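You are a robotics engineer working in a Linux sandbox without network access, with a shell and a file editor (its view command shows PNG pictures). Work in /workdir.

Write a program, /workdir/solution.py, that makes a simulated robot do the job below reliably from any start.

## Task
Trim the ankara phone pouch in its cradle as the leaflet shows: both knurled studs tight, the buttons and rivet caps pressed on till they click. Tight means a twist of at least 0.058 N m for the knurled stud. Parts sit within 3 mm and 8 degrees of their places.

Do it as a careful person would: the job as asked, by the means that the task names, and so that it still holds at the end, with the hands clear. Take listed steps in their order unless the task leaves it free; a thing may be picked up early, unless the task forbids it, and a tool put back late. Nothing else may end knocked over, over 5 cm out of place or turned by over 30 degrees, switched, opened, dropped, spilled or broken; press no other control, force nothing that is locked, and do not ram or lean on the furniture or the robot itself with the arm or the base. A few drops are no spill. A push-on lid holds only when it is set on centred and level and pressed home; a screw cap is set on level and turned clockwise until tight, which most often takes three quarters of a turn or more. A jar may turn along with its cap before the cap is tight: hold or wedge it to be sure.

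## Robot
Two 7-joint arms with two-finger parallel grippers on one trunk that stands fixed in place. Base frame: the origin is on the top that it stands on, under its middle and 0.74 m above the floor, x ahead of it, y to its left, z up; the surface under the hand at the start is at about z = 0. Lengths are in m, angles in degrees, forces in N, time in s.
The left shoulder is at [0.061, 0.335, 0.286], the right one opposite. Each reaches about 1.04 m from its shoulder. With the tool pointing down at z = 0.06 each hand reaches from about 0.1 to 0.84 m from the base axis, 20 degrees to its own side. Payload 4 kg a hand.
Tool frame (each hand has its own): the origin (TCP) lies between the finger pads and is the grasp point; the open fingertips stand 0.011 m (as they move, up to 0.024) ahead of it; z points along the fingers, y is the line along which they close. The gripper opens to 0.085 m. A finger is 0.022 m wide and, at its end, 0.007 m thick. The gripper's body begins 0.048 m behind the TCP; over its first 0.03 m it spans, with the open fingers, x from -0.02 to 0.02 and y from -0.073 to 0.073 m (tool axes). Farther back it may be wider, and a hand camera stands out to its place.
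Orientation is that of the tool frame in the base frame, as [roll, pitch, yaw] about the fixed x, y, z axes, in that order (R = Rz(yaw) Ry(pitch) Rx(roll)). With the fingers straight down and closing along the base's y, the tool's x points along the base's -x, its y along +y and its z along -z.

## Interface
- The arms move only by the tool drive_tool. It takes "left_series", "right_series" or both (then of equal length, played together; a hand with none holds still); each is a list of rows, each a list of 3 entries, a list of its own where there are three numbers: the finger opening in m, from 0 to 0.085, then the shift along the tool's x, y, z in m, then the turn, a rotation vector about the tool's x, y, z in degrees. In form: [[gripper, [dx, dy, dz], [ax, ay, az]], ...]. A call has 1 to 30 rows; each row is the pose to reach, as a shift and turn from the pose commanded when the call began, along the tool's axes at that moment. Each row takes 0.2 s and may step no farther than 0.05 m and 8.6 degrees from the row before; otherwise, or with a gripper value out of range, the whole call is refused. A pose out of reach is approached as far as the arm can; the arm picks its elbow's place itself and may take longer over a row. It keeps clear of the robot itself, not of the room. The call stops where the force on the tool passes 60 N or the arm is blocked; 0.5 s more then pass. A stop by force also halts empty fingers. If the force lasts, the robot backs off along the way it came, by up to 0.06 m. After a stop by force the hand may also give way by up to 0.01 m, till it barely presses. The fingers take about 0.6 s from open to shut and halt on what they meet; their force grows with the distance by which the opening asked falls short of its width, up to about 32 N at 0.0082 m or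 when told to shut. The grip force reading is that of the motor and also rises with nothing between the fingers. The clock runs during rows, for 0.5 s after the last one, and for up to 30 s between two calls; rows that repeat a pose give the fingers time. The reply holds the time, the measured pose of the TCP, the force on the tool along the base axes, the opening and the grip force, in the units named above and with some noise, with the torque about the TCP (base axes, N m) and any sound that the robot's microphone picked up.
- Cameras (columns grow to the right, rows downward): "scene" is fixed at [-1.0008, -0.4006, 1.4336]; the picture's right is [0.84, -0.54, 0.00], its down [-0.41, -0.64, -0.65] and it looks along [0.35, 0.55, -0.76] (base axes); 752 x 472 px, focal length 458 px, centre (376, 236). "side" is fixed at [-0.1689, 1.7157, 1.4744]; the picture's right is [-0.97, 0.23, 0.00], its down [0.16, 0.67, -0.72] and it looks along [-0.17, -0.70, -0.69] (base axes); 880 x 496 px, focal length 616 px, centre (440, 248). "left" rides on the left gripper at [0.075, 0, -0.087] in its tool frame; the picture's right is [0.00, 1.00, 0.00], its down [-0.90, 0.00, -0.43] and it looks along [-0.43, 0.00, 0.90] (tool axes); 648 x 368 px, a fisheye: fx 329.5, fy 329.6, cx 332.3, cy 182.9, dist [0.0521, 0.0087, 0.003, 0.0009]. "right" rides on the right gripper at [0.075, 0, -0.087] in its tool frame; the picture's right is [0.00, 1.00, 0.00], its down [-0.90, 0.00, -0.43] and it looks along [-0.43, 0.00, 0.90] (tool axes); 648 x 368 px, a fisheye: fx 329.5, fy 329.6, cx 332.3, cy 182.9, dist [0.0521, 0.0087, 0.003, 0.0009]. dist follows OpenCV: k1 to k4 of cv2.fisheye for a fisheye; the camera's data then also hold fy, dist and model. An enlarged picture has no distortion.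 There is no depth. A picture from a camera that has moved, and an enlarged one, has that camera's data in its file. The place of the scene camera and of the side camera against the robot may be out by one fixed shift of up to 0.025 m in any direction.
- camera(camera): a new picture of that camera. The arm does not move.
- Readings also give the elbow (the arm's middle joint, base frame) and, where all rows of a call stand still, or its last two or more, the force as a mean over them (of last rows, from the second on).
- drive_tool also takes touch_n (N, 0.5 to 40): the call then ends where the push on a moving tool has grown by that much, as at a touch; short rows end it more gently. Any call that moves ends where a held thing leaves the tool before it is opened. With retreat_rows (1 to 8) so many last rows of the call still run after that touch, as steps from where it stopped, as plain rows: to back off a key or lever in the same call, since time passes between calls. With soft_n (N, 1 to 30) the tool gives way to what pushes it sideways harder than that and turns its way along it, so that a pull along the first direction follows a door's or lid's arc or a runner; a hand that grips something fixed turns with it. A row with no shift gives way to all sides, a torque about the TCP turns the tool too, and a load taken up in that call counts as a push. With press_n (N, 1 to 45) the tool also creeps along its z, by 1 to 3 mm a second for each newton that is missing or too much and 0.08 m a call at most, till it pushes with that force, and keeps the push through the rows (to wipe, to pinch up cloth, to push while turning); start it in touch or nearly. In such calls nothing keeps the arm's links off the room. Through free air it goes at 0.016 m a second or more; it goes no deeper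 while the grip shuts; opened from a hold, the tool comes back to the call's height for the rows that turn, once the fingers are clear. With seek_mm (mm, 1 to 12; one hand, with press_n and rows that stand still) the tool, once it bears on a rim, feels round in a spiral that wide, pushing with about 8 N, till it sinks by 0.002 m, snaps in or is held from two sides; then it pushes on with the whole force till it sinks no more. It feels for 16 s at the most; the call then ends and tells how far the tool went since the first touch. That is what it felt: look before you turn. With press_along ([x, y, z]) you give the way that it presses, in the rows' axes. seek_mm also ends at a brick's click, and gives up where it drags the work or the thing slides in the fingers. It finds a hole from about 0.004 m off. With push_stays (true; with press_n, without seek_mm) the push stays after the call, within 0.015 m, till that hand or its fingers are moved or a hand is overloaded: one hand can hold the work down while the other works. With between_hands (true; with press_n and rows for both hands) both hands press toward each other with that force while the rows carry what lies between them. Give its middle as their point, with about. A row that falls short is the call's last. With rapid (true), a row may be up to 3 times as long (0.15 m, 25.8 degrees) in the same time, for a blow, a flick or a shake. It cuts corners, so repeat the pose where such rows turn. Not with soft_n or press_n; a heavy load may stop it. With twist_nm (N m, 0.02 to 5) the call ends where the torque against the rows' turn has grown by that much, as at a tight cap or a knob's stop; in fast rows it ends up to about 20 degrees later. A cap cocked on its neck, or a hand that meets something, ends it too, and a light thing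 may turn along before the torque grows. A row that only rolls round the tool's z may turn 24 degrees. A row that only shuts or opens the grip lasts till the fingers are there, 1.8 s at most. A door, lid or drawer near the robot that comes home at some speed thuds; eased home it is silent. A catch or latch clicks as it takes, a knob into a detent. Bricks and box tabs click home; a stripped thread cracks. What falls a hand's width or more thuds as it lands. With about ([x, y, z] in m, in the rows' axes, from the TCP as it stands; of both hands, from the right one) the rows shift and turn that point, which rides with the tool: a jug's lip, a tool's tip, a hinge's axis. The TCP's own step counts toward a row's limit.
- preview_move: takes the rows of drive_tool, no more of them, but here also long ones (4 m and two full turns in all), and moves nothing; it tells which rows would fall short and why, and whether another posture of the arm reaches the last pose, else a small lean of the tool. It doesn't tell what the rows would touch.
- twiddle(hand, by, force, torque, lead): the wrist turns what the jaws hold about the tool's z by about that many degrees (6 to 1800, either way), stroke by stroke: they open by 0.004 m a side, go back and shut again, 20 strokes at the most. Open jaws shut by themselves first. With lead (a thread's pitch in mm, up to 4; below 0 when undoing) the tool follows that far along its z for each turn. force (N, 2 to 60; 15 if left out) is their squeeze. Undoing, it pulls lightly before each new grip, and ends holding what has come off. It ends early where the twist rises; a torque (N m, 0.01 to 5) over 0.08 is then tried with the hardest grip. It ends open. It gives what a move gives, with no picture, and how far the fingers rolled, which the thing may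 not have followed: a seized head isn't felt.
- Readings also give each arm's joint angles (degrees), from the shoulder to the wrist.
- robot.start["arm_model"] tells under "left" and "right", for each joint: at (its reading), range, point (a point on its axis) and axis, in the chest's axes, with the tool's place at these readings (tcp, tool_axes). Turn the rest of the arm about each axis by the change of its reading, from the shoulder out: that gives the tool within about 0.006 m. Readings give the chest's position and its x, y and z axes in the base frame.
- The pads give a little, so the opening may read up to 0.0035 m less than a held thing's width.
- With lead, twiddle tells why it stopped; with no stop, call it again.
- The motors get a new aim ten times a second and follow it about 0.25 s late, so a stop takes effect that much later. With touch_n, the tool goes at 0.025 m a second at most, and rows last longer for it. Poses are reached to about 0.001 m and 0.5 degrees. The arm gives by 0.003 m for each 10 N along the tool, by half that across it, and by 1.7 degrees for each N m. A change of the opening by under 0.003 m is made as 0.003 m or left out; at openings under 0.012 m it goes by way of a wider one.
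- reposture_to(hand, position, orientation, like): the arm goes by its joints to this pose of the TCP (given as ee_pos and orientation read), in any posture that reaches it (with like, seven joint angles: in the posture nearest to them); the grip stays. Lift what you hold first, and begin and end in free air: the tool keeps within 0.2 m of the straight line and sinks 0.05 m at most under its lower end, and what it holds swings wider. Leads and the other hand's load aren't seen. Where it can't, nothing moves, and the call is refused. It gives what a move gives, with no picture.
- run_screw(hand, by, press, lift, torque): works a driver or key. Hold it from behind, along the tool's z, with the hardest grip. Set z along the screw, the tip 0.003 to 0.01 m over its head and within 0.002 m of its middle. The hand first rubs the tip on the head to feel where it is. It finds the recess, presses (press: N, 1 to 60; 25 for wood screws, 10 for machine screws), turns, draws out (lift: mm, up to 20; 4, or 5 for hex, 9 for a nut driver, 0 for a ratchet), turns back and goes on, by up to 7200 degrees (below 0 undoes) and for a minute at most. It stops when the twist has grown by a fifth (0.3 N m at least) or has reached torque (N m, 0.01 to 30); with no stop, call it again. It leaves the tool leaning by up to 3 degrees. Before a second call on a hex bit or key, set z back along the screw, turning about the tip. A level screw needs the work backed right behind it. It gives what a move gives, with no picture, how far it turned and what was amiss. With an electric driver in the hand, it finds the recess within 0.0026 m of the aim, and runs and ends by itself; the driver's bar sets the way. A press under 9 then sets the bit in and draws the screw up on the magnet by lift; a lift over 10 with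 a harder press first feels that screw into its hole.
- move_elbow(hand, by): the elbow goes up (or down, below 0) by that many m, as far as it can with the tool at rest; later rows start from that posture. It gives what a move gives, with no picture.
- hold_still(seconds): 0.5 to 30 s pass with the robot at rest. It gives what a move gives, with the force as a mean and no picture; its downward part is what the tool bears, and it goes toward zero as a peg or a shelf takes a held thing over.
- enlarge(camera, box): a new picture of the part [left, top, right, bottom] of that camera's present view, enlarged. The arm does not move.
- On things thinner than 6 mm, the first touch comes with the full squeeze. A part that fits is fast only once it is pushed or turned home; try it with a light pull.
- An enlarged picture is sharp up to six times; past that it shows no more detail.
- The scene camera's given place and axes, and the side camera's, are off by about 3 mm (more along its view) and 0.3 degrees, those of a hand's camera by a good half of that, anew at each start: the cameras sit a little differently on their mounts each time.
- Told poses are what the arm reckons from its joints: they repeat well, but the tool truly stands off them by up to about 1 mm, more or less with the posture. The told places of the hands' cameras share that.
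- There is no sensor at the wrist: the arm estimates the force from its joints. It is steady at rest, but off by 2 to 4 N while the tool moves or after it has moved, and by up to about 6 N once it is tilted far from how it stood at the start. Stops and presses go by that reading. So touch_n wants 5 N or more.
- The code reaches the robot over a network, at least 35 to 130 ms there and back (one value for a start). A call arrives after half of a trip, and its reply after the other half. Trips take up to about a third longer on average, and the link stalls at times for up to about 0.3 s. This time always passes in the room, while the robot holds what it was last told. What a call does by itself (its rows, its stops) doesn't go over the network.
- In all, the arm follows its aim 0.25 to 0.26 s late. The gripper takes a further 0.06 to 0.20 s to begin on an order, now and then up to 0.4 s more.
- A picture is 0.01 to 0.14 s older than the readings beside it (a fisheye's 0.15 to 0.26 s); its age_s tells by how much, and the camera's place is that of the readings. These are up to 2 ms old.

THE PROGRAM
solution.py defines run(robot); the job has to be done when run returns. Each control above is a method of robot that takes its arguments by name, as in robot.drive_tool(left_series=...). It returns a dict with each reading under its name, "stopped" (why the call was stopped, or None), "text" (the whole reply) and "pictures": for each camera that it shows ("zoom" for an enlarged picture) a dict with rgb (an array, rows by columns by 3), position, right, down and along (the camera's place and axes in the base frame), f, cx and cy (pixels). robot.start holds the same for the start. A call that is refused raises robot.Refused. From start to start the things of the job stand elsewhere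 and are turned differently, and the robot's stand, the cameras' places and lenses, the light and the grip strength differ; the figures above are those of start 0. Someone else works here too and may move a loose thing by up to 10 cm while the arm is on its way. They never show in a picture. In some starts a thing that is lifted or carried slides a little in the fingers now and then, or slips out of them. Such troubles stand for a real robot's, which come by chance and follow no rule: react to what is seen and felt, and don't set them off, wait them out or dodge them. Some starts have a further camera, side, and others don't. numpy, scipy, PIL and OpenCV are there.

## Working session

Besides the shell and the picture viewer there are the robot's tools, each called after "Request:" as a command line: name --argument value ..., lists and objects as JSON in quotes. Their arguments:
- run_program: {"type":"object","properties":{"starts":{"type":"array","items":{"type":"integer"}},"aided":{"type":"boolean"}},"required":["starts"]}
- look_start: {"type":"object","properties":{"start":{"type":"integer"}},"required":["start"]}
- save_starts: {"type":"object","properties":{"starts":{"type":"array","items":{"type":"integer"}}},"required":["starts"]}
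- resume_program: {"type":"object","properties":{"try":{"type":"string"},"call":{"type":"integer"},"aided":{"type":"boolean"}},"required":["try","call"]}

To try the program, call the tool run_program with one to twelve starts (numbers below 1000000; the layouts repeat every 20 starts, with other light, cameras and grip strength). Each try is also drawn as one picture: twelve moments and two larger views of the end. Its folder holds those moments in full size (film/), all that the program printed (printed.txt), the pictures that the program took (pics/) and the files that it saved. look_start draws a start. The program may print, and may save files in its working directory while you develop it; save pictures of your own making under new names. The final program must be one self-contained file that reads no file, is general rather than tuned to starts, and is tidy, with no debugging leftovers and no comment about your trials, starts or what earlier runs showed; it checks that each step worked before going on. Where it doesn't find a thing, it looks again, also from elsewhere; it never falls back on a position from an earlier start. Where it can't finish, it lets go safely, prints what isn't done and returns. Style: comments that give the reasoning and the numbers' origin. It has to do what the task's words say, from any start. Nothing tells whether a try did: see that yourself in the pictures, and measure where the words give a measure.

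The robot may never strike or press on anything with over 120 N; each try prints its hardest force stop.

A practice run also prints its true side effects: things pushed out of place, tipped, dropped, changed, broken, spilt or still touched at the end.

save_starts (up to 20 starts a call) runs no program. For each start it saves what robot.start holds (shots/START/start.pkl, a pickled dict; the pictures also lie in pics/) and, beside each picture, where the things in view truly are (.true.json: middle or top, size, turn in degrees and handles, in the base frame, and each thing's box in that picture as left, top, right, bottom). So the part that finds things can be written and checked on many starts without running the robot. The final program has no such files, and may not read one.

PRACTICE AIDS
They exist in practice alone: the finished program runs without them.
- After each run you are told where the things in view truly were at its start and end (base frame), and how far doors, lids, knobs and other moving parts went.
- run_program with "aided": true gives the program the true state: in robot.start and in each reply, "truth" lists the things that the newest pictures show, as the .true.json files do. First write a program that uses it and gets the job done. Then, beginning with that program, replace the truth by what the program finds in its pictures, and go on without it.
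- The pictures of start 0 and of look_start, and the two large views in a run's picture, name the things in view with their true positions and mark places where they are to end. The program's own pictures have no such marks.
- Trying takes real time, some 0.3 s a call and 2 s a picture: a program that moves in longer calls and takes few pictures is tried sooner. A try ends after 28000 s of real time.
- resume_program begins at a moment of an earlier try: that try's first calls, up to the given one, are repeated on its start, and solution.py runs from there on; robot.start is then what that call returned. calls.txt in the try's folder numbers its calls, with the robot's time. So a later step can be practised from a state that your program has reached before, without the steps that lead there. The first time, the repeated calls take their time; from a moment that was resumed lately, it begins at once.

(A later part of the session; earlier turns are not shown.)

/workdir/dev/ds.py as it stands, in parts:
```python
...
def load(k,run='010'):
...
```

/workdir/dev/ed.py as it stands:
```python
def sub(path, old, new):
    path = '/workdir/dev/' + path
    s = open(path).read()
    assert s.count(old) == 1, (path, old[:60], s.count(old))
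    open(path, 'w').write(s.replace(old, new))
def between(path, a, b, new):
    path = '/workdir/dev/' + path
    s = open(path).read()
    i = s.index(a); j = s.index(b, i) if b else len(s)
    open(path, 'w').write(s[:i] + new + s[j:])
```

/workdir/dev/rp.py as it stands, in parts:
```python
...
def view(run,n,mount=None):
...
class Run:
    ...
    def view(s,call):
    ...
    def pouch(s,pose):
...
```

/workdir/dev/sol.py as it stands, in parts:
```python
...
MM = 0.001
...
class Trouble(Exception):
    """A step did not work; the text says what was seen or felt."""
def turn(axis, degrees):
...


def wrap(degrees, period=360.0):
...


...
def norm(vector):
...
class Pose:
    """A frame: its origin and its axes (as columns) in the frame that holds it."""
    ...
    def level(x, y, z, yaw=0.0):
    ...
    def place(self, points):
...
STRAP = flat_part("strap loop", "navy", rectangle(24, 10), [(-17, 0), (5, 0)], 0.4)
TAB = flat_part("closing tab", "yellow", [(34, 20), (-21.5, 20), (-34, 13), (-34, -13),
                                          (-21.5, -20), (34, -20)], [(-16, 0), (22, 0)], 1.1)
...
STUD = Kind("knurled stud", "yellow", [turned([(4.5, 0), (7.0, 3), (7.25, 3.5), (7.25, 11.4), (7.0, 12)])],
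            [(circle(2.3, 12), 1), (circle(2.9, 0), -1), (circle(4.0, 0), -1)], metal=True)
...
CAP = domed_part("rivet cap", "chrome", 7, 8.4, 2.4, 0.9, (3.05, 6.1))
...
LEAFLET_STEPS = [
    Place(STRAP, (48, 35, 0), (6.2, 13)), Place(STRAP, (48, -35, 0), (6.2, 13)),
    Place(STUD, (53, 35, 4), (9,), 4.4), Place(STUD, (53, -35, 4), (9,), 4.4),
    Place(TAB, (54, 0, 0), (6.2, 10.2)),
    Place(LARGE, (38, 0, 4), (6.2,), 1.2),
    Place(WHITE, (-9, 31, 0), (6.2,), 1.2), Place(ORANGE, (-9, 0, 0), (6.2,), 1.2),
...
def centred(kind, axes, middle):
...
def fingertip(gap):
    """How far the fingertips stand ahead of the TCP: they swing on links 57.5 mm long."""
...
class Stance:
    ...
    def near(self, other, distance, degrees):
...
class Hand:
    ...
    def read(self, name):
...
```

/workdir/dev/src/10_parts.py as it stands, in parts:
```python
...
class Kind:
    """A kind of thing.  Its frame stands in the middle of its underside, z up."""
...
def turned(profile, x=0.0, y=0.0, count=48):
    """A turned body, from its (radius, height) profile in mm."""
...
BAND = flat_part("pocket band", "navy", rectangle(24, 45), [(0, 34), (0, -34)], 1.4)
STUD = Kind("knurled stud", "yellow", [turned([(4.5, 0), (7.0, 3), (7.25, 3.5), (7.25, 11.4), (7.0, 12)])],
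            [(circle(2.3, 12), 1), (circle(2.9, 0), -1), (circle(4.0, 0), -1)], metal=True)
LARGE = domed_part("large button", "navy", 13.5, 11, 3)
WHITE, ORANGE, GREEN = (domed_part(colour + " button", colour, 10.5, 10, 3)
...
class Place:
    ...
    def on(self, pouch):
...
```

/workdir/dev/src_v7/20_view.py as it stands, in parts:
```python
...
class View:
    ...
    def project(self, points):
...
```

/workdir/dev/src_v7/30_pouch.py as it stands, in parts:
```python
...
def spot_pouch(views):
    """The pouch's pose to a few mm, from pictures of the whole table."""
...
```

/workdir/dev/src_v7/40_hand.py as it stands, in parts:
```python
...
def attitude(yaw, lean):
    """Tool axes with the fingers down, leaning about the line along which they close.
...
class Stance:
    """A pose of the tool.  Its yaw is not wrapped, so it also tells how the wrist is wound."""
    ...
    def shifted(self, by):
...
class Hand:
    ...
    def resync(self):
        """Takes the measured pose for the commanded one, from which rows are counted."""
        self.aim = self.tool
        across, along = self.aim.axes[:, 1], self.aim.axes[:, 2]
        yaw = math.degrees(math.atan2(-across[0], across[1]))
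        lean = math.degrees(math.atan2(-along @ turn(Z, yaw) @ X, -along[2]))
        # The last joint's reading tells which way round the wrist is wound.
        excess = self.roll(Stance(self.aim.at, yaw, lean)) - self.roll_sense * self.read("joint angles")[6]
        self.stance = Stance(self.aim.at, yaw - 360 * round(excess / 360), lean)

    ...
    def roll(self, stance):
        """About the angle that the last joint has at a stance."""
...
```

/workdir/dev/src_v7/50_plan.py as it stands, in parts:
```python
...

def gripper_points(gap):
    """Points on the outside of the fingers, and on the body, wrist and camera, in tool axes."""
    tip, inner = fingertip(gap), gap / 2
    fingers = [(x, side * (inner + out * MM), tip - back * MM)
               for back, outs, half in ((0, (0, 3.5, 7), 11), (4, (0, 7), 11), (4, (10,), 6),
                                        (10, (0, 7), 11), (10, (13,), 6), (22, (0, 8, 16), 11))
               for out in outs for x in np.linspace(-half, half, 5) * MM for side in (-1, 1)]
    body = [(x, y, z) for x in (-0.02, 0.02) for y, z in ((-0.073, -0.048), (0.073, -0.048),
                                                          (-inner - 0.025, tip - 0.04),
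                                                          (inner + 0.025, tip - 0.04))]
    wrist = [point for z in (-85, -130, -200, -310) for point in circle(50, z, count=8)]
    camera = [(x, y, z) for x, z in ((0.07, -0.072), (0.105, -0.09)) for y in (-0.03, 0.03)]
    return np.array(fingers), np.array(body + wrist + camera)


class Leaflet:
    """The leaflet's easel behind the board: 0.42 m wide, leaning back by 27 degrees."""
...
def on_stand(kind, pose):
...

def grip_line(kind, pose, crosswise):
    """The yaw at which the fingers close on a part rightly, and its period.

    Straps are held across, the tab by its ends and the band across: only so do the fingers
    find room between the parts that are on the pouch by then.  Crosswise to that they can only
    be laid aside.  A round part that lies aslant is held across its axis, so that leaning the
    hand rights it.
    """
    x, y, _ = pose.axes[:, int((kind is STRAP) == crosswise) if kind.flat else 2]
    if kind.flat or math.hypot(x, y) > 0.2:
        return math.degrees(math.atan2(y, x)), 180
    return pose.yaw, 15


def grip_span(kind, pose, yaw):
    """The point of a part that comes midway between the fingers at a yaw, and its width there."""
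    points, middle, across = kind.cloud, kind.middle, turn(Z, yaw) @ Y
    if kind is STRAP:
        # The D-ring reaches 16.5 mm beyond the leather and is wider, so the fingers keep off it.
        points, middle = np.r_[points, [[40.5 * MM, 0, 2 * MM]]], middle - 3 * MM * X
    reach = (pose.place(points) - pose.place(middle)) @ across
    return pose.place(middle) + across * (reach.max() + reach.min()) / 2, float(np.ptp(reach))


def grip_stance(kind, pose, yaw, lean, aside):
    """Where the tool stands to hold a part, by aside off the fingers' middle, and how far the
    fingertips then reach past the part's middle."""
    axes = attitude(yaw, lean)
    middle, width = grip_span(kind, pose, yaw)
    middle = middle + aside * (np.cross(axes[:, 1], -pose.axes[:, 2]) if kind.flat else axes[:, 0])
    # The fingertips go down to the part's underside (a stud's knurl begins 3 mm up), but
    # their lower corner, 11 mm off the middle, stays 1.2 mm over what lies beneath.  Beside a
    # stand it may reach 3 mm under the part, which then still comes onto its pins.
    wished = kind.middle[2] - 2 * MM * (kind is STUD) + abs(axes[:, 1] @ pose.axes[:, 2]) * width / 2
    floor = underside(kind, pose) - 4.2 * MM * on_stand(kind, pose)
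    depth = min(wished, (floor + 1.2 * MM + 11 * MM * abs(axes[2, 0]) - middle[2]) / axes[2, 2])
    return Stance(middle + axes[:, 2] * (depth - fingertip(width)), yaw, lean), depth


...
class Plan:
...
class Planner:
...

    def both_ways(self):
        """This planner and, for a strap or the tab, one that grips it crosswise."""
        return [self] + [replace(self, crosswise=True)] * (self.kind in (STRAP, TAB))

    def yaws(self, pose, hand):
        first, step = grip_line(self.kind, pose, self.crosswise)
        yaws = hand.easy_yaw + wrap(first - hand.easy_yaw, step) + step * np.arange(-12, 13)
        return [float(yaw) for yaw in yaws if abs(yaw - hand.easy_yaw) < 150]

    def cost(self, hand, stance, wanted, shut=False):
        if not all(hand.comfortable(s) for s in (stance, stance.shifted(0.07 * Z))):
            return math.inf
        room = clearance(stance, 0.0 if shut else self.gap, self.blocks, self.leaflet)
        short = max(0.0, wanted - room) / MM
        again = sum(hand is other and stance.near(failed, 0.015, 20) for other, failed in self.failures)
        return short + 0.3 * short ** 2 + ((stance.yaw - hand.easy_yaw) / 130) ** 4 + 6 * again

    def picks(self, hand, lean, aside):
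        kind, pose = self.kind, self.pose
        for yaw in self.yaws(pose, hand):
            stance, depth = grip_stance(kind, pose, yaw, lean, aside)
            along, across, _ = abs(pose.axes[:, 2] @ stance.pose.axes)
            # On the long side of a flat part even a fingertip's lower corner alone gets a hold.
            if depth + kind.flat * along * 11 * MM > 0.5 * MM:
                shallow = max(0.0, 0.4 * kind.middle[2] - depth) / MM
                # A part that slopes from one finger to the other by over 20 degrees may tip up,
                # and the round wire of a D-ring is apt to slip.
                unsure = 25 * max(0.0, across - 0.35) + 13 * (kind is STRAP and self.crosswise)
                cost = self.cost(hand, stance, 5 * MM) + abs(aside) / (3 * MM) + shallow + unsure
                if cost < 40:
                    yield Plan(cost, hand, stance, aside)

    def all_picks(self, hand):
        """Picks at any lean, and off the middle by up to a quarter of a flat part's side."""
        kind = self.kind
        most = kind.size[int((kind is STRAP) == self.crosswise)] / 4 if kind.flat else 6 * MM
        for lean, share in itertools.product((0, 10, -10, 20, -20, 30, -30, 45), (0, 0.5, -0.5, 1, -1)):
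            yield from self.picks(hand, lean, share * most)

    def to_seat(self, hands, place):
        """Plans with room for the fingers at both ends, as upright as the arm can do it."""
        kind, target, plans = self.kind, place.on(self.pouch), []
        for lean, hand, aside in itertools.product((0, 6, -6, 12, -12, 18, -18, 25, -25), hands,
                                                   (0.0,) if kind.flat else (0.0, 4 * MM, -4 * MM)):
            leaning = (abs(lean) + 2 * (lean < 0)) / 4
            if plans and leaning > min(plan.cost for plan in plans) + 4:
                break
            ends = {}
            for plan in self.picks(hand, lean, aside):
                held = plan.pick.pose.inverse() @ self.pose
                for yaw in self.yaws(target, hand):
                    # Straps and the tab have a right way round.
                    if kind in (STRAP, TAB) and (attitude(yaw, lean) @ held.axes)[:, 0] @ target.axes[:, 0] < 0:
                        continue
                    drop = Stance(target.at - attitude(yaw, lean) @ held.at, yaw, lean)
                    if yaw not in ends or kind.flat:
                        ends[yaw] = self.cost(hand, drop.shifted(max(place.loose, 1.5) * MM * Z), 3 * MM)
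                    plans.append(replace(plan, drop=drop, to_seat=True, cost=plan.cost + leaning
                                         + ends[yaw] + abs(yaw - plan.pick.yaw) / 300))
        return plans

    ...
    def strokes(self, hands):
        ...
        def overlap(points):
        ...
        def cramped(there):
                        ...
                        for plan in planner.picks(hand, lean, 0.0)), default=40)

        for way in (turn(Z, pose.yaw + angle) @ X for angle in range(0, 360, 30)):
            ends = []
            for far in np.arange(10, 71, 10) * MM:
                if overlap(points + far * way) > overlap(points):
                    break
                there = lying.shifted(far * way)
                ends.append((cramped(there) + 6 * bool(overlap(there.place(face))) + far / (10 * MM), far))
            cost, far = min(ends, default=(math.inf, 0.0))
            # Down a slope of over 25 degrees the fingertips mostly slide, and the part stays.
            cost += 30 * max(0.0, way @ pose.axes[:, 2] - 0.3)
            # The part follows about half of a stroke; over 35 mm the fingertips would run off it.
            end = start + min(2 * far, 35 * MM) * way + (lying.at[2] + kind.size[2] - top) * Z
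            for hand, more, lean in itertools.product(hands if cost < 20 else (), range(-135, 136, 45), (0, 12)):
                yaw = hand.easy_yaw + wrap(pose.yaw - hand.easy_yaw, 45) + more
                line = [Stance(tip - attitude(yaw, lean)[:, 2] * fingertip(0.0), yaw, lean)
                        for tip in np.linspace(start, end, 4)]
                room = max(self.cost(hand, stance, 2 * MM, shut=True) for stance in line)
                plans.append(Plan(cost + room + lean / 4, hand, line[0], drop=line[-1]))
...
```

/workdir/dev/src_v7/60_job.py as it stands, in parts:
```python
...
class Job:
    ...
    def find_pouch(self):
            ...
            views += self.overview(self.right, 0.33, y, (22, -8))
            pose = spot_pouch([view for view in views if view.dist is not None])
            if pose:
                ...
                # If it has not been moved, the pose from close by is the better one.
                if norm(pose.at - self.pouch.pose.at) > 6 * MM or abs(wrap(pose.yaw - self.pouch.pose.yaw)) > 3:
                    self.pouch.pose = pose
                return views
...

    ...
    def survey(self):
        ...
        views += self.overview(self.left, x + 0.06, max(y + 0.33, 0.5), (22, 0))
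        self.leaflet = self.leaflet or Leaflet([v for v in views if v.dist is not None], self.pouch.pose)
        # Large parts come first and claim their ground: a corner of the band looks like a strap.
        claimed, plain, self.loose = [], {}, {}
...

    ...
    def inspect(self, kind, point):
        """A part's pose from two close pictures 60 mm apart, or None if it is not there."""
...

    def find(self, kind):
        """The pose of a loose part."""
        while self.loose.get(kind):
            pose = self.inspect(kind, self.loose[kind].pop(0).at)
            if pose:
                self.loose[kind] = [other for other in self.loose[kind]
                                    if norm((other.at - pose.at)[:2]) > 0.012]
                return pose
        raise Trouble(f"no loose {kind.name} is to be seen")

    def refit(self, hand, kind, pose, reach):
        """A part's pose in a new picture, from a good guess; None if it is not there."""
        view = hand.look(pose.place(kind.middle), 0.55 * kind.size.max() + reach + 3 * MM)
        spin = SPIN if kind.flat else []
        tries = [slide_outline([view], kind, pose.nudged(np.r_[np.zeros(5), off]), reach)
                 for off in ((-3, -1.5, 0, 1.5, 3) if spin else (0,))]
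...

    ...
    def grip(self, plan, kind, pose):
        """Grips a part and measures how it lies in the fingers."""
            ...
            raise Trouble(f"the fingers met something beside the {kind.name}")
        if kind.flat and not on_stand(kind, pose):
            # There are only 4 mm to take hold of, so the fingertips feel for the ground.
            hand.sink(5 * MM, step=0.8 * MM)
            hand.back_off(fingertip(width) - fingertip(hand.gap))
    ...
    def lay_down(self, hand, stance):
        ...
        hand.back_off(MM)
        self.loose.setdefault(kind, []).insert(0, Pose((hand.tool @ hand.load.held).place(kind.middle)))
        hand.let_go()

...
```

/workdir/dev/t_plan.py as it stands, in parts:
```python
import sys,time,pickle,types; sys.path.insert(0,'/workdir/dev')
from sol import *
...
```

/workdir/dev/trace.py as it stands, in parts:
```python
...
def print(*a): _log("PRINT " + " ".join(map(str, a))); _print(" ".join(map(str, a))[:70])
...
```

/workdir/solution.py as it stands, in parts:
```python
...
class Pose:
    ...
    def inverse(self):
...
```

```bash
cd /workdir; python3 dev/t_plan.py > /tmp/plan_before.txt 2>&1; cp -r dev/src dev/src_v8
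cat > /tmp/e1.py <<'EOF'
import sys; sys.path.insert(0,'/workdir/dev')
from ed import *
P='src/50_plan.py'
between(P,'def gripper_points(gap):','    body = [(x, y, z)','''def gripper_points(gap):
    """Points on the fingers and on the way that they close, and points on the body, wrist and
    camera, in tool axes."""
    tip, inner = fingertip(gap), gap / 2
    fingers = [(x, side * (inner + out * MM), tip - back * MM)
               for back, outs, half in ((0, (-2, 0, 3.5, 7), 11), (4, (0, 7), 11), (4, (10,), 6),
                                        (10, (0, 7), 11), (10, (13,), 6), (22, (0, 8, 16), 11))
               for out in outs for x in np.linspace(-half, half, 7) * MM for side in (-1, 1)]
''')
between(P,'def grip_line(','def grip_span(','''def grip_line(kind, pose, crosswise):
    """The yaw at which the fingers close on a part rightly, and its period.

    Straps are held across, the tab by its ends and the band across: only so do the fingers
    find room between the parts that are on the pouch by then.  A round part that lies aslant is
    held across its axis, so that leaning the hand rights it.  Crosswise to all that, a part can
    only be laid aside.
    """
    x, y, _ = pose.axes[:, int((kind is STRAP) == crosswise) if kind.flat else 2]
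    if kind.flat or math.hypot(x, y) > 0.2:
        return math.degrees(math.atan2(y, x)) + 90 * (crosswise and not kind.flat), 180
    return pose.yaw, 15


def on_side(kind, pose):
    return not kind.flat and abs(pose.tilt - 90) < 25


''')
between(P,'    def both_ways(self):','    def yaws(','''    def both_ways(self):
        """This planner and, where the part allows it, one that grips it crosswise."""
        allowed = self.kind in (STRAP, TAB) or on_side(self.kind, self.pose)
        return [self] + [replace(self, crosswise=True)] * allowed

''')
between(P,'        short = max(0.0, wanted - room) / MM','    def all_picks(','''        short = max(0.0, wanted - room) / MM
        cost = short + 0.3 * short ** 2 + 8 * (room < 0.3 * MM)
        # What went wrong once is apt to do so again, also with the other hand or its other side.
        for other, failed in self.failures:
            cost += 3 * (hand is other and stance.near(failed, 0.015, 20))
            cost += 4 * (norm((stance.at - failed.at)[:2]) < 6 * MM
                         and abs(wrap(stance.yaw - failed.yaw, 180)) < 20)
        return cost + ((stance.yaw - hand.easy_yaw) / 130) ** 4

    def picks(self, hand, lean, aside):
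        kind, pose = self.kind, self.pose
        for yaw in self.yaws(pose, hand):
            stance, depth = grip_stance(kind, pose, yaw, lean, aside)
            along, across, _ = abs(pose.axes[:, 2] @ stance.pose.axes)
            # On the long side of a flat part even a fingertip's lower corner alone gets a hold,
            # but a dome is squeezed out of a shallow grip.
            if depth + kind.flat * along * 11 * MM > 0.5 * MM:
                shallow = max(0.0, 0.4 * kind.middle[2] - depth) / MM * (1 if kind.flat else 3)
                # A part that slopes from one finger to the other by over 20 degrees may tip up,
                # and the round wire of a D-ring is apt to slip.
                slope = min(across, math.sqrt(abs(1 - across ** 2)))
                unsure = 25 * max(0.0, slope - 0.35) + 13 * (kind is STRAP and self.crosswise)
                cost = self.cost(hand, stance, 5 * MM) + abs(aside) / (3 * MM) + shallow + unsure
                if cost < 45:
                    yield Plan(cost, hand, stance, aside)

''')
J='src/60_job.py'
between(J,'    def find(self, kind):','    def refit(','''    def find(self, kind):
        """The pose of a loose part."""
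        while self.loose.get(kind):
            guess = self.loose[kind].pop(0)
            pose = self.inspect(kind, guess.at)
            if pose:
                self.loose[kind] = [other for other in self.loose[kind]
                                    if norm((other.at - pose.at)[:2]) > 0.012]
                # The ends of bright metal are hard to tell apart, but not if it was laid there.
                if on_side(kind, pose) and pose.axes[:, 2] @ guess.axes[:, 2] < -0.7:
                    return centred(kind, pose.axes @ turn(Y, 180), pose.place(kind.middle))
                return pose
        raise Trouble(f"no loose {kind.name} is to be seen")

''')
sub(J,'''        self.loose.setdefault(kind, []).insert(0, Pose((hand.tool @ hand.load.held).place(kind.middle)))
''','''        laid = hand.tool @ hand.load.held
        self.loose.setdefault(kind, []).insert(0, Pose(laid.place(kind.middle), laid.axes))
''')
sub(J,'''        if kind.flat and not on_stand(kind, pose):
            # There are only 4 mm to take hold of, so the fingertips feel for the ground.
''','''        if (kind.flat or kind is CAP) and not on_stand(kind, pose):
            # There are only 4 or 5 mm to take hold of, so the fingertips feel for the ground.
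''')
EOF
python3 /tmp/e1.py && bash dev/build.sh
python3 - <<'EOF'
import re
s=open('/workdir/dev/t_plan.py').read()
s=s.replace('''  ]:
''','''  ("strap by post",LEAFLET_STEPS[0],Pose.level(.3501,.1376-.0405,.027,-89.7)),
  ("cap dead zone",LEAFLET_STEPS[10],Pose.level(.33,.35,.009,0)),
  ("stud by block",LEAFLET_STEPS[2],centred(STUD,turn(Z,90)@turn(Y,90),np.array([.370,.096,.01625]))),
  ]:
''')
open('/workdir/dev/t_plan.py','w').write(s)
EOF
python3 dev/t_plan.py > /tmp/plan_after.txt 2>&1; cat /tmp/plan_before.txt; echo; cat /tmp/plan_after.txt
```

```text
strap on stand pick 13.0 stroke 4.0 (386,100,48 y-135 l0) (386,135,37 y-135 l0) 1.4s 
     27.0 left (381,92,31 y-180 l20) (418,210,64 y-185 l-15) a0 seat0 1.6s
strap flat beside stand pick 13.0 stroke 6.0 (382,100,37 y-90 l0) (382,65,37 y-90 l0) 1.5s 
     25.0 left (382,92,28 y-180 l0) (414,210,65 y-185 l0) a0 seat0 1.5s
strap between pick 13.0 stroke 5.7 (375,100,37 y-170 l0) (381,66,37 y-170 l0) 1.0s 
     25.0 left (376,92,28 y-170 l0) (414,210,65 y-185 l0) a0 seat0 1.5s
tab on block pick 0.0 stroke 1.0 (385,200,50 y-135 l0) (402,210,36 y-135 l0) 2.7s 
     13.5 left (392,200,39 y-180 l-20) (414,280,70 y-185 l0) a0 seat0 1.8s
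band on pouch edge pick 0.0 stroke None 0.7s 
     13.3 left (372,170,45 y-180 l10) (419,280,68 y-185 l-15) a0 seat0 0.8s
band by pouch pick 27.2 stroke 2.0 (390,190,37 y-135 l0) (425,190,37 y-135 l0) 1.5s 
     27.5 right (390,190,32 y-90 l0) (302,208,50 y-180 l0) a0 seat1 0.9s
band dead zone pick 1.9 stroke 5.0 (284,342,37 y-135 l12) (267,312,37 y-135 l12) 1.1s 
     3.2 left (290,346,33 y-180 l-6) (304,208,51 y-180 l-6) a0 seat1 0.0s
band on pins pick 4.0 stroke 7.0 (331,179,60 y-135 l0) (366,179,52 y-135 l0) 0.6s 
     20.5 left (316,179,53 y-180 l10) (409,280,68 y-185 l15) a-11 seat0 0.8s
strap ring on pouch pick 26.7 stroke 3.0 (364,171,54 y-171 l0) (392,150,37 y-171 l0) 1.5s 
     41.6 right (359,165,49 y-126 l0) (404,273,70 y-145 l30) a-12 seat0 1.5s
tab on pouch edge pick 15.8 stroke 4.0 (352,140,61 y-149 l0) (376,165,44 y-149 l0) 1.5s 
     31.3 left (352,140,43 y-194 l0) (407,21,62 y-185 l30) a0 seat0 1.5s

strap on stand pick 13.0 stroke 5.2 (386,100,48 y-135 l0) (386,135,37 y-135 l0) 1.4s 
     27.0 left (381,92,31 y-180 l20) (418,210,64 y-185 l-15) a0 seat0 1.7s
strap flat beside stand pick 13.0 stroke 6.0 (382,100,37 y-90 l0) (382,65,37 y-90 l0) 1.5s 
     25.0 left (382,92,28 y-180 l0) (414,210,65 y-185 l0) a0 seat0 1.6s
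strap between pick 13.0 stroke 5.7 (375,100,37 y-170 l0) (381,66,37 y-170 l0) 1.1s 
     25.0 left (376,92,28 y-170 l0) (414,210,65 y-185 l0) a0 seat0 1.5s
tab on block pick 0.0 stroke 1.0 (385,200,50 y-135 l0) (402,210,36 y-135 l0) 2.7s 
     13.5 left (392,200,39 y-180 l-20) (414,280,70 y-185 l0) a0 seat0 1.5s
band on pouch edge pick 0.0 stroke None 0.7s 
     13.3 left (372,170,45 y-180 l10) (419,280,68 y-185 l-15) a0 seat0 0.8s
band by pouch pick 35.2 stroke 2.0 (390,190,37 y-135 l0) (425,190,37 y-135 l0) 1.4s 
     35.5 right (390,190,32 y-90 l0) (302,208,50 y-180 l0) a0 seat1 0.8s
band dead zone pick 1.9 stroke 5.0 (284,342,37 y-135 l12) (267,312,37 y-135 l12) 1.1s 
     3.2 left (290,346,33 y-180 l-6) (304,208,51 y-180 l-6) a0 seat1 0.0s
band on pins pick 4.0 stroke 7.0 (331,179,60 y-135 l0) (366,179,52 y-135 l0) 0.6s 
     20.5 left (316,179,53 y-180 l10) (409,280,68 y-185 l15) a-11 seat0 0.8s
strap ring on pouch pick 34.7 stroke 3.0 (364,171,54 y-171 l0) (392,150,37 y-171 l0) 1.6s 
     49.6 right (359,165,49 y-126 l0) (404,273,70 y-145 l30) a-12 seat0 1.6s
tab on pouch edge pick 25.1 stroke 4.0 (352,140,61 y-149 l0) (376,165,44 y-149 l0) 1.5s 
     38.4 left (357,139,42 y-194 l-20) (410,280,63 y-185 l15) a0 seat0 1.6s
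strap by post pick 14.7 stroke 4.0 (350,97,55 y-90 l0) (380,115,55 y-90 l0) 1.6s 
     25.3 right (350,100,53 y-90 l0) (337,105,53 y-90 l0) a0 seat1 1.6s
cap dead zone pick 0.0 stroke 1.0 (330,350,39 y-180 l0) (350,350,42 y-180 l0) 4.2s 
     0.0 left (330,350,35 y-165 l0) (336,208,57 y-165 l0) a0 seat1 0.5s
stud by block pick 4.2 stroke 1.8 (370,96,48 y-135 l0) (387,86,45 y-135 l0) 3.9s 
     34.2 left (376,96,35 y-180 l0) (414,210,73 y-185 l0) a6 seat0 1.6s
```

```bash
cd /workdir; python3 - <<'EOF'
import sys; sys.path.insert(0,'/workdir/dev')
from ed import *
P='src/50_plan.py'
sub(P,'8 * (room < 0.3 * MM)','14 * (room < 0.3 * MM)')
sub(P,'if cost < 45:','if cost < 50:')
s=open('/workdir/dev/t_plan.py').read()
s=s.replace('''  ("cap dead''','''  ("strap by post2",LEAFLET_STEPS[0],Pose.level(.3501,.097-.0132,.027,-89.7)),
  ("cap dead zone2",LEAFLET_STEPS[10],Pose.level(.305,.35,.009,0)),
  ("cap dead''')
s=s.replace("  ]:\n","  ][10:]:\n")
open('/workdir/dev/t_plan.py','w').write(s)
EOF
bash dev/build.sh; python3 dev/t_plan.py
```

```text
strap by post pick 14.7 stroke 4.0 (350,97,55 y-90 l0) (380,115,55 y-90 l0) 1.7s 
     26.7 left (355,89,46 y-180 l0) (414,210,65 y-185 l0) a5 seat0 1.5s
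strap by post2 pick 4.0 stroke 1.0 (350,84,55 y-135 l0) (350,64,55 y-135 l0) 1.6s 
     16.0 right (350,75,53 y-90 l0) (414,210,73 y-145 l0) a-12 seat0 1.5s
cap dead zone2 pick 1.1 stroke 5.0 (301,346,39 y-135 l12) (336,346,41 y-135 l12) 3.4s 
     1.5 right (303,348,36 y-135 l6) (334,206,58 y-135 l6) a0 seat1 0.5s
cap dead zone pick 0.0 stroke 1.0 (330,350,39 y-180 l0) (350,350,42 y-180 l0) 4.1s 
     0.0 left (330,350,35 y-165 l0) (336,208,57 y-165 l0) a0 seat1 0.5s
stud by block pick 4.2 stroke 1.8 (370,96,48 y-135 l0) (387,86,45 y-135 l0) 3.9s 
     34.2 left (376,96,35 y-180 l0) (414,210,73 y-185 l0) a6 seat0 1.6s
```

```bash
cd /workdir; awk 'length>104 {print FILENAME":"FNR": "length}' dev/src/*.py; cat dev/src/20_view.py dev/src/30_pouch.py
```

```text
dev/src/10_parts.py:63: 107
dev/src/20_view.py:61: 106
dev/src/30_pouch.py:101: 105
dev/src/40_hand.py:95: 107
dev/src/50_plan.py:241: 112
dev/src/50_plan.py:245: 105
dev/src/50_plan.py:303: 107
dev/src/50_plan.py:309: 113
dev/src/60_job.py:100: 112
dev/src/60_job.py:120: 105


# ---------------------------------------------------------------------------- pictures

class View:
    """One hand-camera picture, fisheye or enlarged, with the geometry to measure in it."""

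    def __init__(self, picture, tool, mount):
        self.rgb, self.tool = picture["rgb"], tool
        self.f, self.centre = picture["f"], np.array([picture["cx"], picture["cy"]])
        self.dist = picture.get("dist")
        axes = np.array([picture[name] for name in ("right", "down", "along")], float).T
        self.told = tool.inverse() @ Pose(np.array(picture["position"], float), axes)
        self.remount(mount)
        self._cache = {}

    def remount(self, mount):
        """Corrects the camera's told place by a small motion in the tool's frame."""
        self.camera = self.tool @ mount @ self.told

    def project(self, points):
        seen = self.camera.local(points)
        depth = np.maximum(seen[..., 2:], 1e-6)
        if self.dist is None:
            return self.centre + self.f * seen[..., :2] / depth
        off_axis = np.maximum(np.hypot(seen[..., :1], seen[..., 1:2]), 1e-9)
        angle = np.arctan2(off_axis, depth)
        bent = angle * np.polyval([*self.dist[::-1], 1.0], angle ** 2)
        return self.centre + self.f * bent * seen[..., :2] / off_axis

    def inside(self, pixels, margin=2):
        size = np.array(self.rgb.shape[1::-1])
        return np.all((pixels >= margin) & (pixels < size - margin), axis=-1)

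    def scale(self, point):
        """Pixels per m at a point."""
        return self.f / norm(point - self.camera.at)

    def plan(self, points):
        """The picture resampled at a grid of points, and which of them it shows."""
        pixels = self.project(points).astype(np.float32)
        # Rays that pass the open fingertips on the far side are hidden, but for the gap.
        rays = self.tool.local(points) - self.told.at
        passing = self.told.at + rays * (0.1 / np.maximum(rays[..., 2:], 1e-6))
        clear = (passing[..., 0] > 0.014) | ((abs(passing[..., 1]) < 0.038) & (passing[..., 0] > -0.05))
        shown = self.inside(pixels) & clear
        middle = tuple(n // 2 for n in points.shape[:2])
        shrink = norm(points[0, 1] - points[0, 0]) * self.scale(points[middle])
        smooth = cv2.GaussianBlur(self.rgb, (0, 0), 0.4 * shrink) if shrink > 1.5 else self.rgb
        return cv2.remap(smooth, pixels, None, cv2.INTER_LINEAR), shown

    def showing(self, rgb):
        """The same view with another picture."""
        view = copy.copy(self)
        view.rgb, view._cache = rgb, {}
        return view

    def cover(self, kind, pose):
        """A mask of the pixels that a thing covers, with a rim of 1.5 mm."""
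        mask = np.zeros(self.rgb.shape[:2], np.uint8)
        hull = cv2.convexHull(np.clip(self.project(pose.place(kind.cloud)), -9999, 9999).astype(np.int32))
        cv2.fillConvexPoly(mask, hull, 1)
        return cv2.polylines(mask, [hull], True, 1, math.ceil(3 * MM * self.scale(pose.at)))

    def painted(self, mask):
        """The same view with the masked pixels in a dark teal, which no part has."""
        return self.showing(np.where(mask[..., None], np.uint8([40, 55, 52]), self.rgb))

    def patches(self, colour, point):
        """The same view, light where it has a colour and dark elsewhere."""
        shrink = 1 / (self.scale(point) * 0.4 * MM)
        small = cv2.resize(self.rgb, None, fx=shrink, fy=shrink, interpolation=cv2.INTER_AREA)
        likeness = cv2.resize(colour_map(small, colour, 0.4 * MM), self.rgb.shape[1::-1])
        return self.showing(np.dstack([100 + 150 * likeness] * 3).astype(np.uint8))

    def filtered(self, blur):
        """After a blur of so many pixels: the colour gradient's products (xx, xy, yy), and the
        lightness.  The logarithm makes what is in the hand's shadow count as in the sun."""
        blur = round(max(blur, 1.0) * 4) / 4
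        if blur not in self._cache:
            image = cv2.GaussianBlur(np.log(self.rgb.astype(np.float32) + 25.0), (0, 0), blur)
            gx, gy = (cv2.Sobel(image, cv2.CV_32F, *d, scale=blur / 8) for d in ((1, 0), (0, 1)))
            self._cache[blur] = (np.dstack([g.sum(-1) for g in (gx * gx, gx * gy, gy * gy)]),
                                 image.mean(-1))
        return self._cache[blur]


def sample(image, pixels):
    """Values of an image at a two-dimensional array of pixel places."""
    return cv2.remap(image, pixels.astype(np.float32), None, cv2.INTER_LINEAR)


def grid(frame, half_x, half_y, step):
    """Points on a frame's x-y plane; columns run along x and rows along y."""
    xs, ys = (np.arange(-round(h / step), round(h / step) + 1) * step for h in (half_x, half_y))
    gx, gy = np.meshgrid(xs, ys)
    return frame.place(np.stack([gx, gy, 0 * gx], -1))


# ------------------------------------------------------------------------------- pouch

def spot_pouch(views):
    """The pouch's pose to a few mm, from pictures of the whole table."""
    table = grid(Pose.level(0.35, 0.1, POUCH_Z), 0.3, 0.55, 4 * MM)
    found = candidates(views, CLOTH, table, 1)
    if not found or found[0][0] < 0.4:
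        return None
    points = grid(found[0][1], 0.12, 0.08, 1.5 * MM)
    plans = [view.plan(points) for view in views]
    cloth, navy = (sum(colour_map(rgb, colour, 1.5 * MM) * shown for rgb, shown in plans)
                   / np.maximum(sum(shown for _, shown in plans), 1) for colour in ("cloth", "navy"))
    score, yaw = match_shape(cloth.astype(np.float32), CLOTH.cloud, 1.5 * MM, range(-9, 10))
    best = np.unravel_index(score.argmax(), score.shape)
    rows = len(navy) // 2
    end = 0 if navy[rows:].sum() > navy[:rows].sum() else 180
    return Pose.level(*points[best], found[0][1].yaw + yaw[best] + end)


def fit_pins(view, guess):
    """The pouch's pose as one close picture of its bare pins shows it."""
    tries = [slide_outline([view], PINS, guess @ Pose.level(0, 0, 0, yaw), 8 * MM, 0.6 * MM)
             for yaw in range(-5, 6)]
    pose = max(tries, key=lambda t: t[0])[1]
    tries = [slide_outline([view], PINS, pose.nudged(np.array([0, 0, rise, 0, 0, yaw])), 2 * MM)
             for yaw in (-0.5, 0, 0.5) for rise in (-2 * MM, 0, 2 * MM)]
    pose = fit_outline([view], PINS, max(tries, key=lambda t: t[0])[1], SLIDE + RISE + SPIN)[1]
    return fit_outline([view], PINS, pose, FREE)


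def solve_mount(views, poses):
    """The correction of a camera's mount that makes its views of the pins agree.

    An error of the mount turns with the wrist while the pouch stays, so views at several
    yaws tell the two apart.  Gives the correction, the pouch's pose and the misfit in m.
    """
    marks = PINS.cloud[::12]
    pixels = [view.project(pose.place(marks)) for view, pose in zip(views, poses)]
    start = Pose.level(*poses[0].at[:2], POUCH_Z, poses[0].yaw)

    def unpack(x):
        return (Pose(np.zeros(3)).nudged(np.r_[x[:3] * MM, x[3:6]]),
                start.nudged(np.array([x[6] * MM, x[7] * MM, 0, 0, 0, x[8]])))

    def misfit(x):
        mount, pouch = unpack(x)
        errors = []
        for view, seen in zip(views, pixels):
            view.remount(mount)
            error = (view.project(pouch.place(marks)) - seen) / view.scale(pouch.at) / MM
            errors.append(error[view.inside(seen)].ravel())
        # The mount is within about 2 mm and 0.2 degrees of what is told.
        return np.concatenate(errors + [x[:3] / 2, x[3:6] / 0.2])

    best = least_squares(misfit, np.zeros(9))
    return (*unpack(best.x), float(np.sqrt(np.mean(misfit(best.x)[:-6] ** 2))) * MM)


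class Pouch:
    """Where the pouch lies.  It has about 1 mm of play in its cradle, and its pins get
    covered, so it is found anew before each step by the print on its cloth."""

    STEP, HALF = 0.2 * MM, (0.089, 0.049)

    def __init__(self, pose):
        self.pose = pose
        self.marks, self.looks = np.zeros((0, 3)), np.zeros((0, 128), np.float32)
        self.print = 0.0

    def pattern(self, view, pose):
        """The print seen from above, if the pouch lay at pose, with the light evened out."""
        rgb, shown = view.plan(grid(pose, *self.HALF, self.STEP))
        log = np.log(rgb[..., 0].astype(np.float32) + 15.0)
        return (log - cv2.GaussianBlur(log, (0, 0), 15)) * shown, shown

    def features(self, view, pose):
        """Places on the pouch's top, in its frame, and looks of spots in the print."""
        pattern, shown = self.pattern(view, pose)
        spots, looks = cv2.SIFT_create(2500).detectAndCompute(
            np.clip(128 + 110 * pattern, 0, 255).astype(np.uint8),
            cv2.erode(shown.astype(np.uint8), np.ones((15, 15))))
        marks = np.reshape([(*spot.pt, 0) for spot in spots], (-1, 3)) * self.STEP - [*self.HALF, 0]
        return marks, looks if spots else self.looks[:0]

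    def raised(self, view, marks, heights):
        """Where marks that seem to lie on the pouch's top are, if they lie so much higher."""
        eye = self.pose.local(view.camera.at)
        return marks + (eye - marks) * np.reshape(heights, (-1, 1)) / eye[2]

    def learn(self, view, pose):
        marks, looks = self.features(view, pose)
        self.marks, self.looks = np.r_[self.marks, marks], np.r_[self.looks, looks]
        self.print = self.print + self.pattern(view, pose)[0]

    def learn_patch(self, view, place):
        """Takes the dots on a flat part for marks too, since it hides those under it."""
        marks, looks = self.features(view, self.pose)
        marks = self.raised(view, marks, place.kind.size[2])
        on_it = np.all(abs(marks - np.multiply(place.seat, MM))[:, :2] < place.kind.size[:2] / 2, axis=1)
        self.marks, self.looks = np.r_[self.marks, marks[on_it]], np.r_[self.looks, looks[on_it]]

    def without_print(self, view):
        """The view with the bare print painted out, which leaves what lies on the pouch.

        The band and the large button are of the same cloth as the pouch's stripe.  A view too
        coarse to recognise the print loses the whole top.
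        """
        twin = copy.copy(self)
        if not twin.locate(view):
            return view.painted(view.cover(CLOTH, self.pose))
        seen, known = (cv2.GaussianBlur(image, (0, 0), 2.5)
                       for image in (self.pattern(view, twin.pose)[0], self.print))
        both, a, b = (cv2.GaussianBlur(product, (0, 0), 1.6 * MM / self.STEP)
                      for product in (seen * known, seen ** 2, known ** 2))
        bare = cv2.morphologyEx((both > 0.6 * np.sqrt(a * b)).astype(np.uint8), cv2.MORPH_OPEN,
                                np.ones((15, 15)))
        pixels = view.project(grid(twin.pose, *self.HALF, self.STEP)[bare > 0]).round().astype(int)
        mask = np.zeros(view.rgb.shape[:2], np.uint8)
        mask[tuple(pixels[view.inside(pixels)].T[::-1])] = 1
        return view.painted(cv2.dilate(mask, np.ones((5, 5))))

    def locate(self, view, reach=8 * MM):
        """Updates the pose from a close picture; tells whether the print was recognised."""
        if not len(self.marks):
            return False
        marks, looks = self.features(view, self.pose)
        pairs, tree = [], cKDTree(self.marks[:, :2])
        for mark, look, near in zip(marks, looks, tree.query_ball_point(marks[:, :2], reach)):
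            unlike = np.linalg.norm(self.looks[near] - look, axis=1)
            if near and unlike.min() < 200:
                pairs.append((self.marks[near[unlike.argmin()]], mark))
        if len(pairs) < 40:
            return False
        known, seen = np.array(pairs).transpose(1, 0, 2)
        seen = self.raised(view, seen, known[:, 2])
        motion, agree = cv2.estimateAffinePartial2D(known[:, :2] / MM, seen[:, :2] / MM,
                                                    ransacReprojThreshold=0.25)
        # A few marks in a cluster would give the turn and the scale badly: it takes as much as
        # 40 of them that lie 15 mm from their middle.
        known = known[agree[:, 0] > 0]
        if len(known) < 40 or norm(known - known.mean(0)) < math.sqrt(40) * 15 * MM:
            return False
        # A print that looks too large lies nearer the camera: the scale gives the height.
        scale, yaw = np.hypot(*motion[:, 0]), math.degrees(math.atan2(motion[1, 0], motion[0, 0]))
        middle = self.pose.place([*motion[:, 2] * MM, 0.0])
        at = view.camera.at + (middle - view.camera.at) / scale
        if abs(at[2] - POUCH_Z) > 4 * MM:
            return False
        self.pose = Pose.level(*at, self.pose.yaw + yaw)
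        return True
```

```bash
cd /workdir; python3 - <<'EOF'
import sys; sys.path.insert(0,'/workdir/dev')
from ed import *
sub('src/10_parts.py','''STUD = Kind("knurled stud", "yellow", [turned([(4.5, 0), (7.0, 3), (7.25, 3.5), (7.25, 11.4), (7.0, 12)])],
''','''STUD = Kind("knurled stud", "yellow",
            [turned([(4.5, 0), (7.0, 3), (7.25, 3.5), (7.25, 11.4), (7.0, 12)])],
''')
sub('src/20_view.py','''        hull = cv2.convexHull(np.clip(self.project(pose.place(kind.cloud)), -9999, 9999).astype(np.int32))
''','''        pixels = np.clip(self.project(pose.place(kind.cloud)), -9999, 9999)
        hull = cv2.convexHull(pixels.astype(np.int32))
''')
sub('src/30_pouch.py','''        on_it = np.all(abs(marks - np.multiply(place.seat, MM))[:, :2] < place.kind.size[:2] / 2, axis=1)
''','''        on_it = (abs(marks - np.multiply(place.seat, MM)) < place.kind.size / 2)[:, :2].all(1)
''')
sub('src/40_hand.py','''        excess = self.roll(Stance(self.aim.at, yaw, lean)) - self.roll_sense * self.read("joint angles")[6]
''','''        roll = self.roll_sense * self.read("joint angles")[6]
        excess = self.roll(Stance(self.aim.at, yaw, lean)) - roll
''')
P='src/50_plan.py'
sub(P,'''                    # Straps and the tab have a right way round.
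                    if kind in (STRAP, TAB) and (attitude(yaw, lean) @ held.axes)[:, 0] @ target.axes[:, 0] < 0:
                        continue
                    drop = Stance(target.at - attitude(yaw, lean) @ held.at, yaw, lean)
                    if yaw not in ends or kind.flat:
                        ends[yaw] = self.cost(hand, drop.shifted(max(place.loose, 1.5) * MM * Z), 3 * MM)
''','''                    axes = attitude(yaw, lean)
                    # Straps and the tab have a right way round.
                    if kind in (STRAP, TAB) and (axes @ held.axes)[:, 0] @ target.axes[:, 0] < 0:
                        continue
                    drop = Stance(target.at - axes @ held.at, yaw, lean)
                    if yaw not in ends or kind.flat:
                        ends[yaw] = self.cost(hand, drop.shifted(rest), 3 * MM)
''')
sub(P,'''        kind, target, plans = self.kind, place.on(self.pouch), []
''','''        kind, target, plans = self.kind, place.on(self.pouch), []
        rest = max(place.loose, 1.5) * MM * Z
''')
sub(P,'''                ends.append((cramped(there) + 6 * bool(overlap(there.place(face))) + far / (10 * MM), far))
''','''                propped = bool(overlap(there.place(face)))
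                ends.append((cramped(there) + 6 * propped + far / (10 * MM), far))
''')
sub(P,'''            cost += 30 * max(0.0, way @ pose.axes[:, 2] - 0.3)
''','''            cost += 30 * max(0.0, way @ pose.axes[:, 2] - 0.3)
            if cost >= 20:
                continue
''')
sub(P,'''itertools.product(hands if cost < 20 else (), range(-135, 136, 45), (0, 12)):''','''itertools.product(hands, range(-135, 136, 45), (0, 12)):''')
J='src/60_job.py'
sub(J,'''                if norm(pose.at - self.pouch.pose.at) > 6 * MM or abs(wrap(pose.yaw - self.pouch.pose.yaw)) > 3:
''','''                moved = self.pouch.pose.inverse() @ pose
                if norm(moved.at) > 6 * MM or abs(moved.yaw) > 3:
''')
sub(J,'''        self.leaflet = self.leaflet or Leaflet([v for v in views if v.dist is not None], self.pouch.pose)
''','''        self.leaflet = self.leaflet or Leaflet(wide(views), self.pouch.pose)
''')
sub(J,'''spot_pouch([view for view in views if view.dist is not None])''','''spot_pouch(wide(views))''')
sub('src/20_view.py','''def sample(image, pixels):''','''def wide(views):
    """The fisheye pictures among views, without the enlarged ones."""
    return [view for view in views if view.dist is not None]


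def sample(image, pixels):''')
EOF
awk 'length>104 {print FILENAME":"FNR": "length}' dev/src/*.py; bash dev/build.sh; python3 dev/t_plan.py | head -4
# unused names
python3 - <<'EOF'
import ast,re
s=open('/workdir/solution.py').read(); t=ast.parse(s)
names=[n.name for n in ast.walk(t) if isinstance(n,(ast.FunctionDef,ast.ClassDef))]
for n in t.body:
    if isinstance(n,ast.Assign):
        for x in n.targets: names+=[y.id for y in ast.walk(x) if isinstance(y,ast.Name)]
print([n for n in set(names) if len(re.findall(r'\b'+n+r'\b',s))<2])
EOF
bash dev/build.sh dev/trace.py
```

```text
strap by post pick 14.7 stroke 4.0 (350,97,55 y-90 l0) (380,115,55 y-90 l0) 1.7s 
     26.7 left (355,89,46 y-180 l0) (414,210,65 y-185 l0) a5 seat0 1.5s
strap by post2 pick 4.0 stroke 1.0 (350,84,55 y-135 l0) (350,64,55 y-135 l0) 1.6s 
     16.0 right (350,75,53 y-90 l0) (414,210,73 y-145 l0) a-12 seat0 1.6s
['__matmul__']
```

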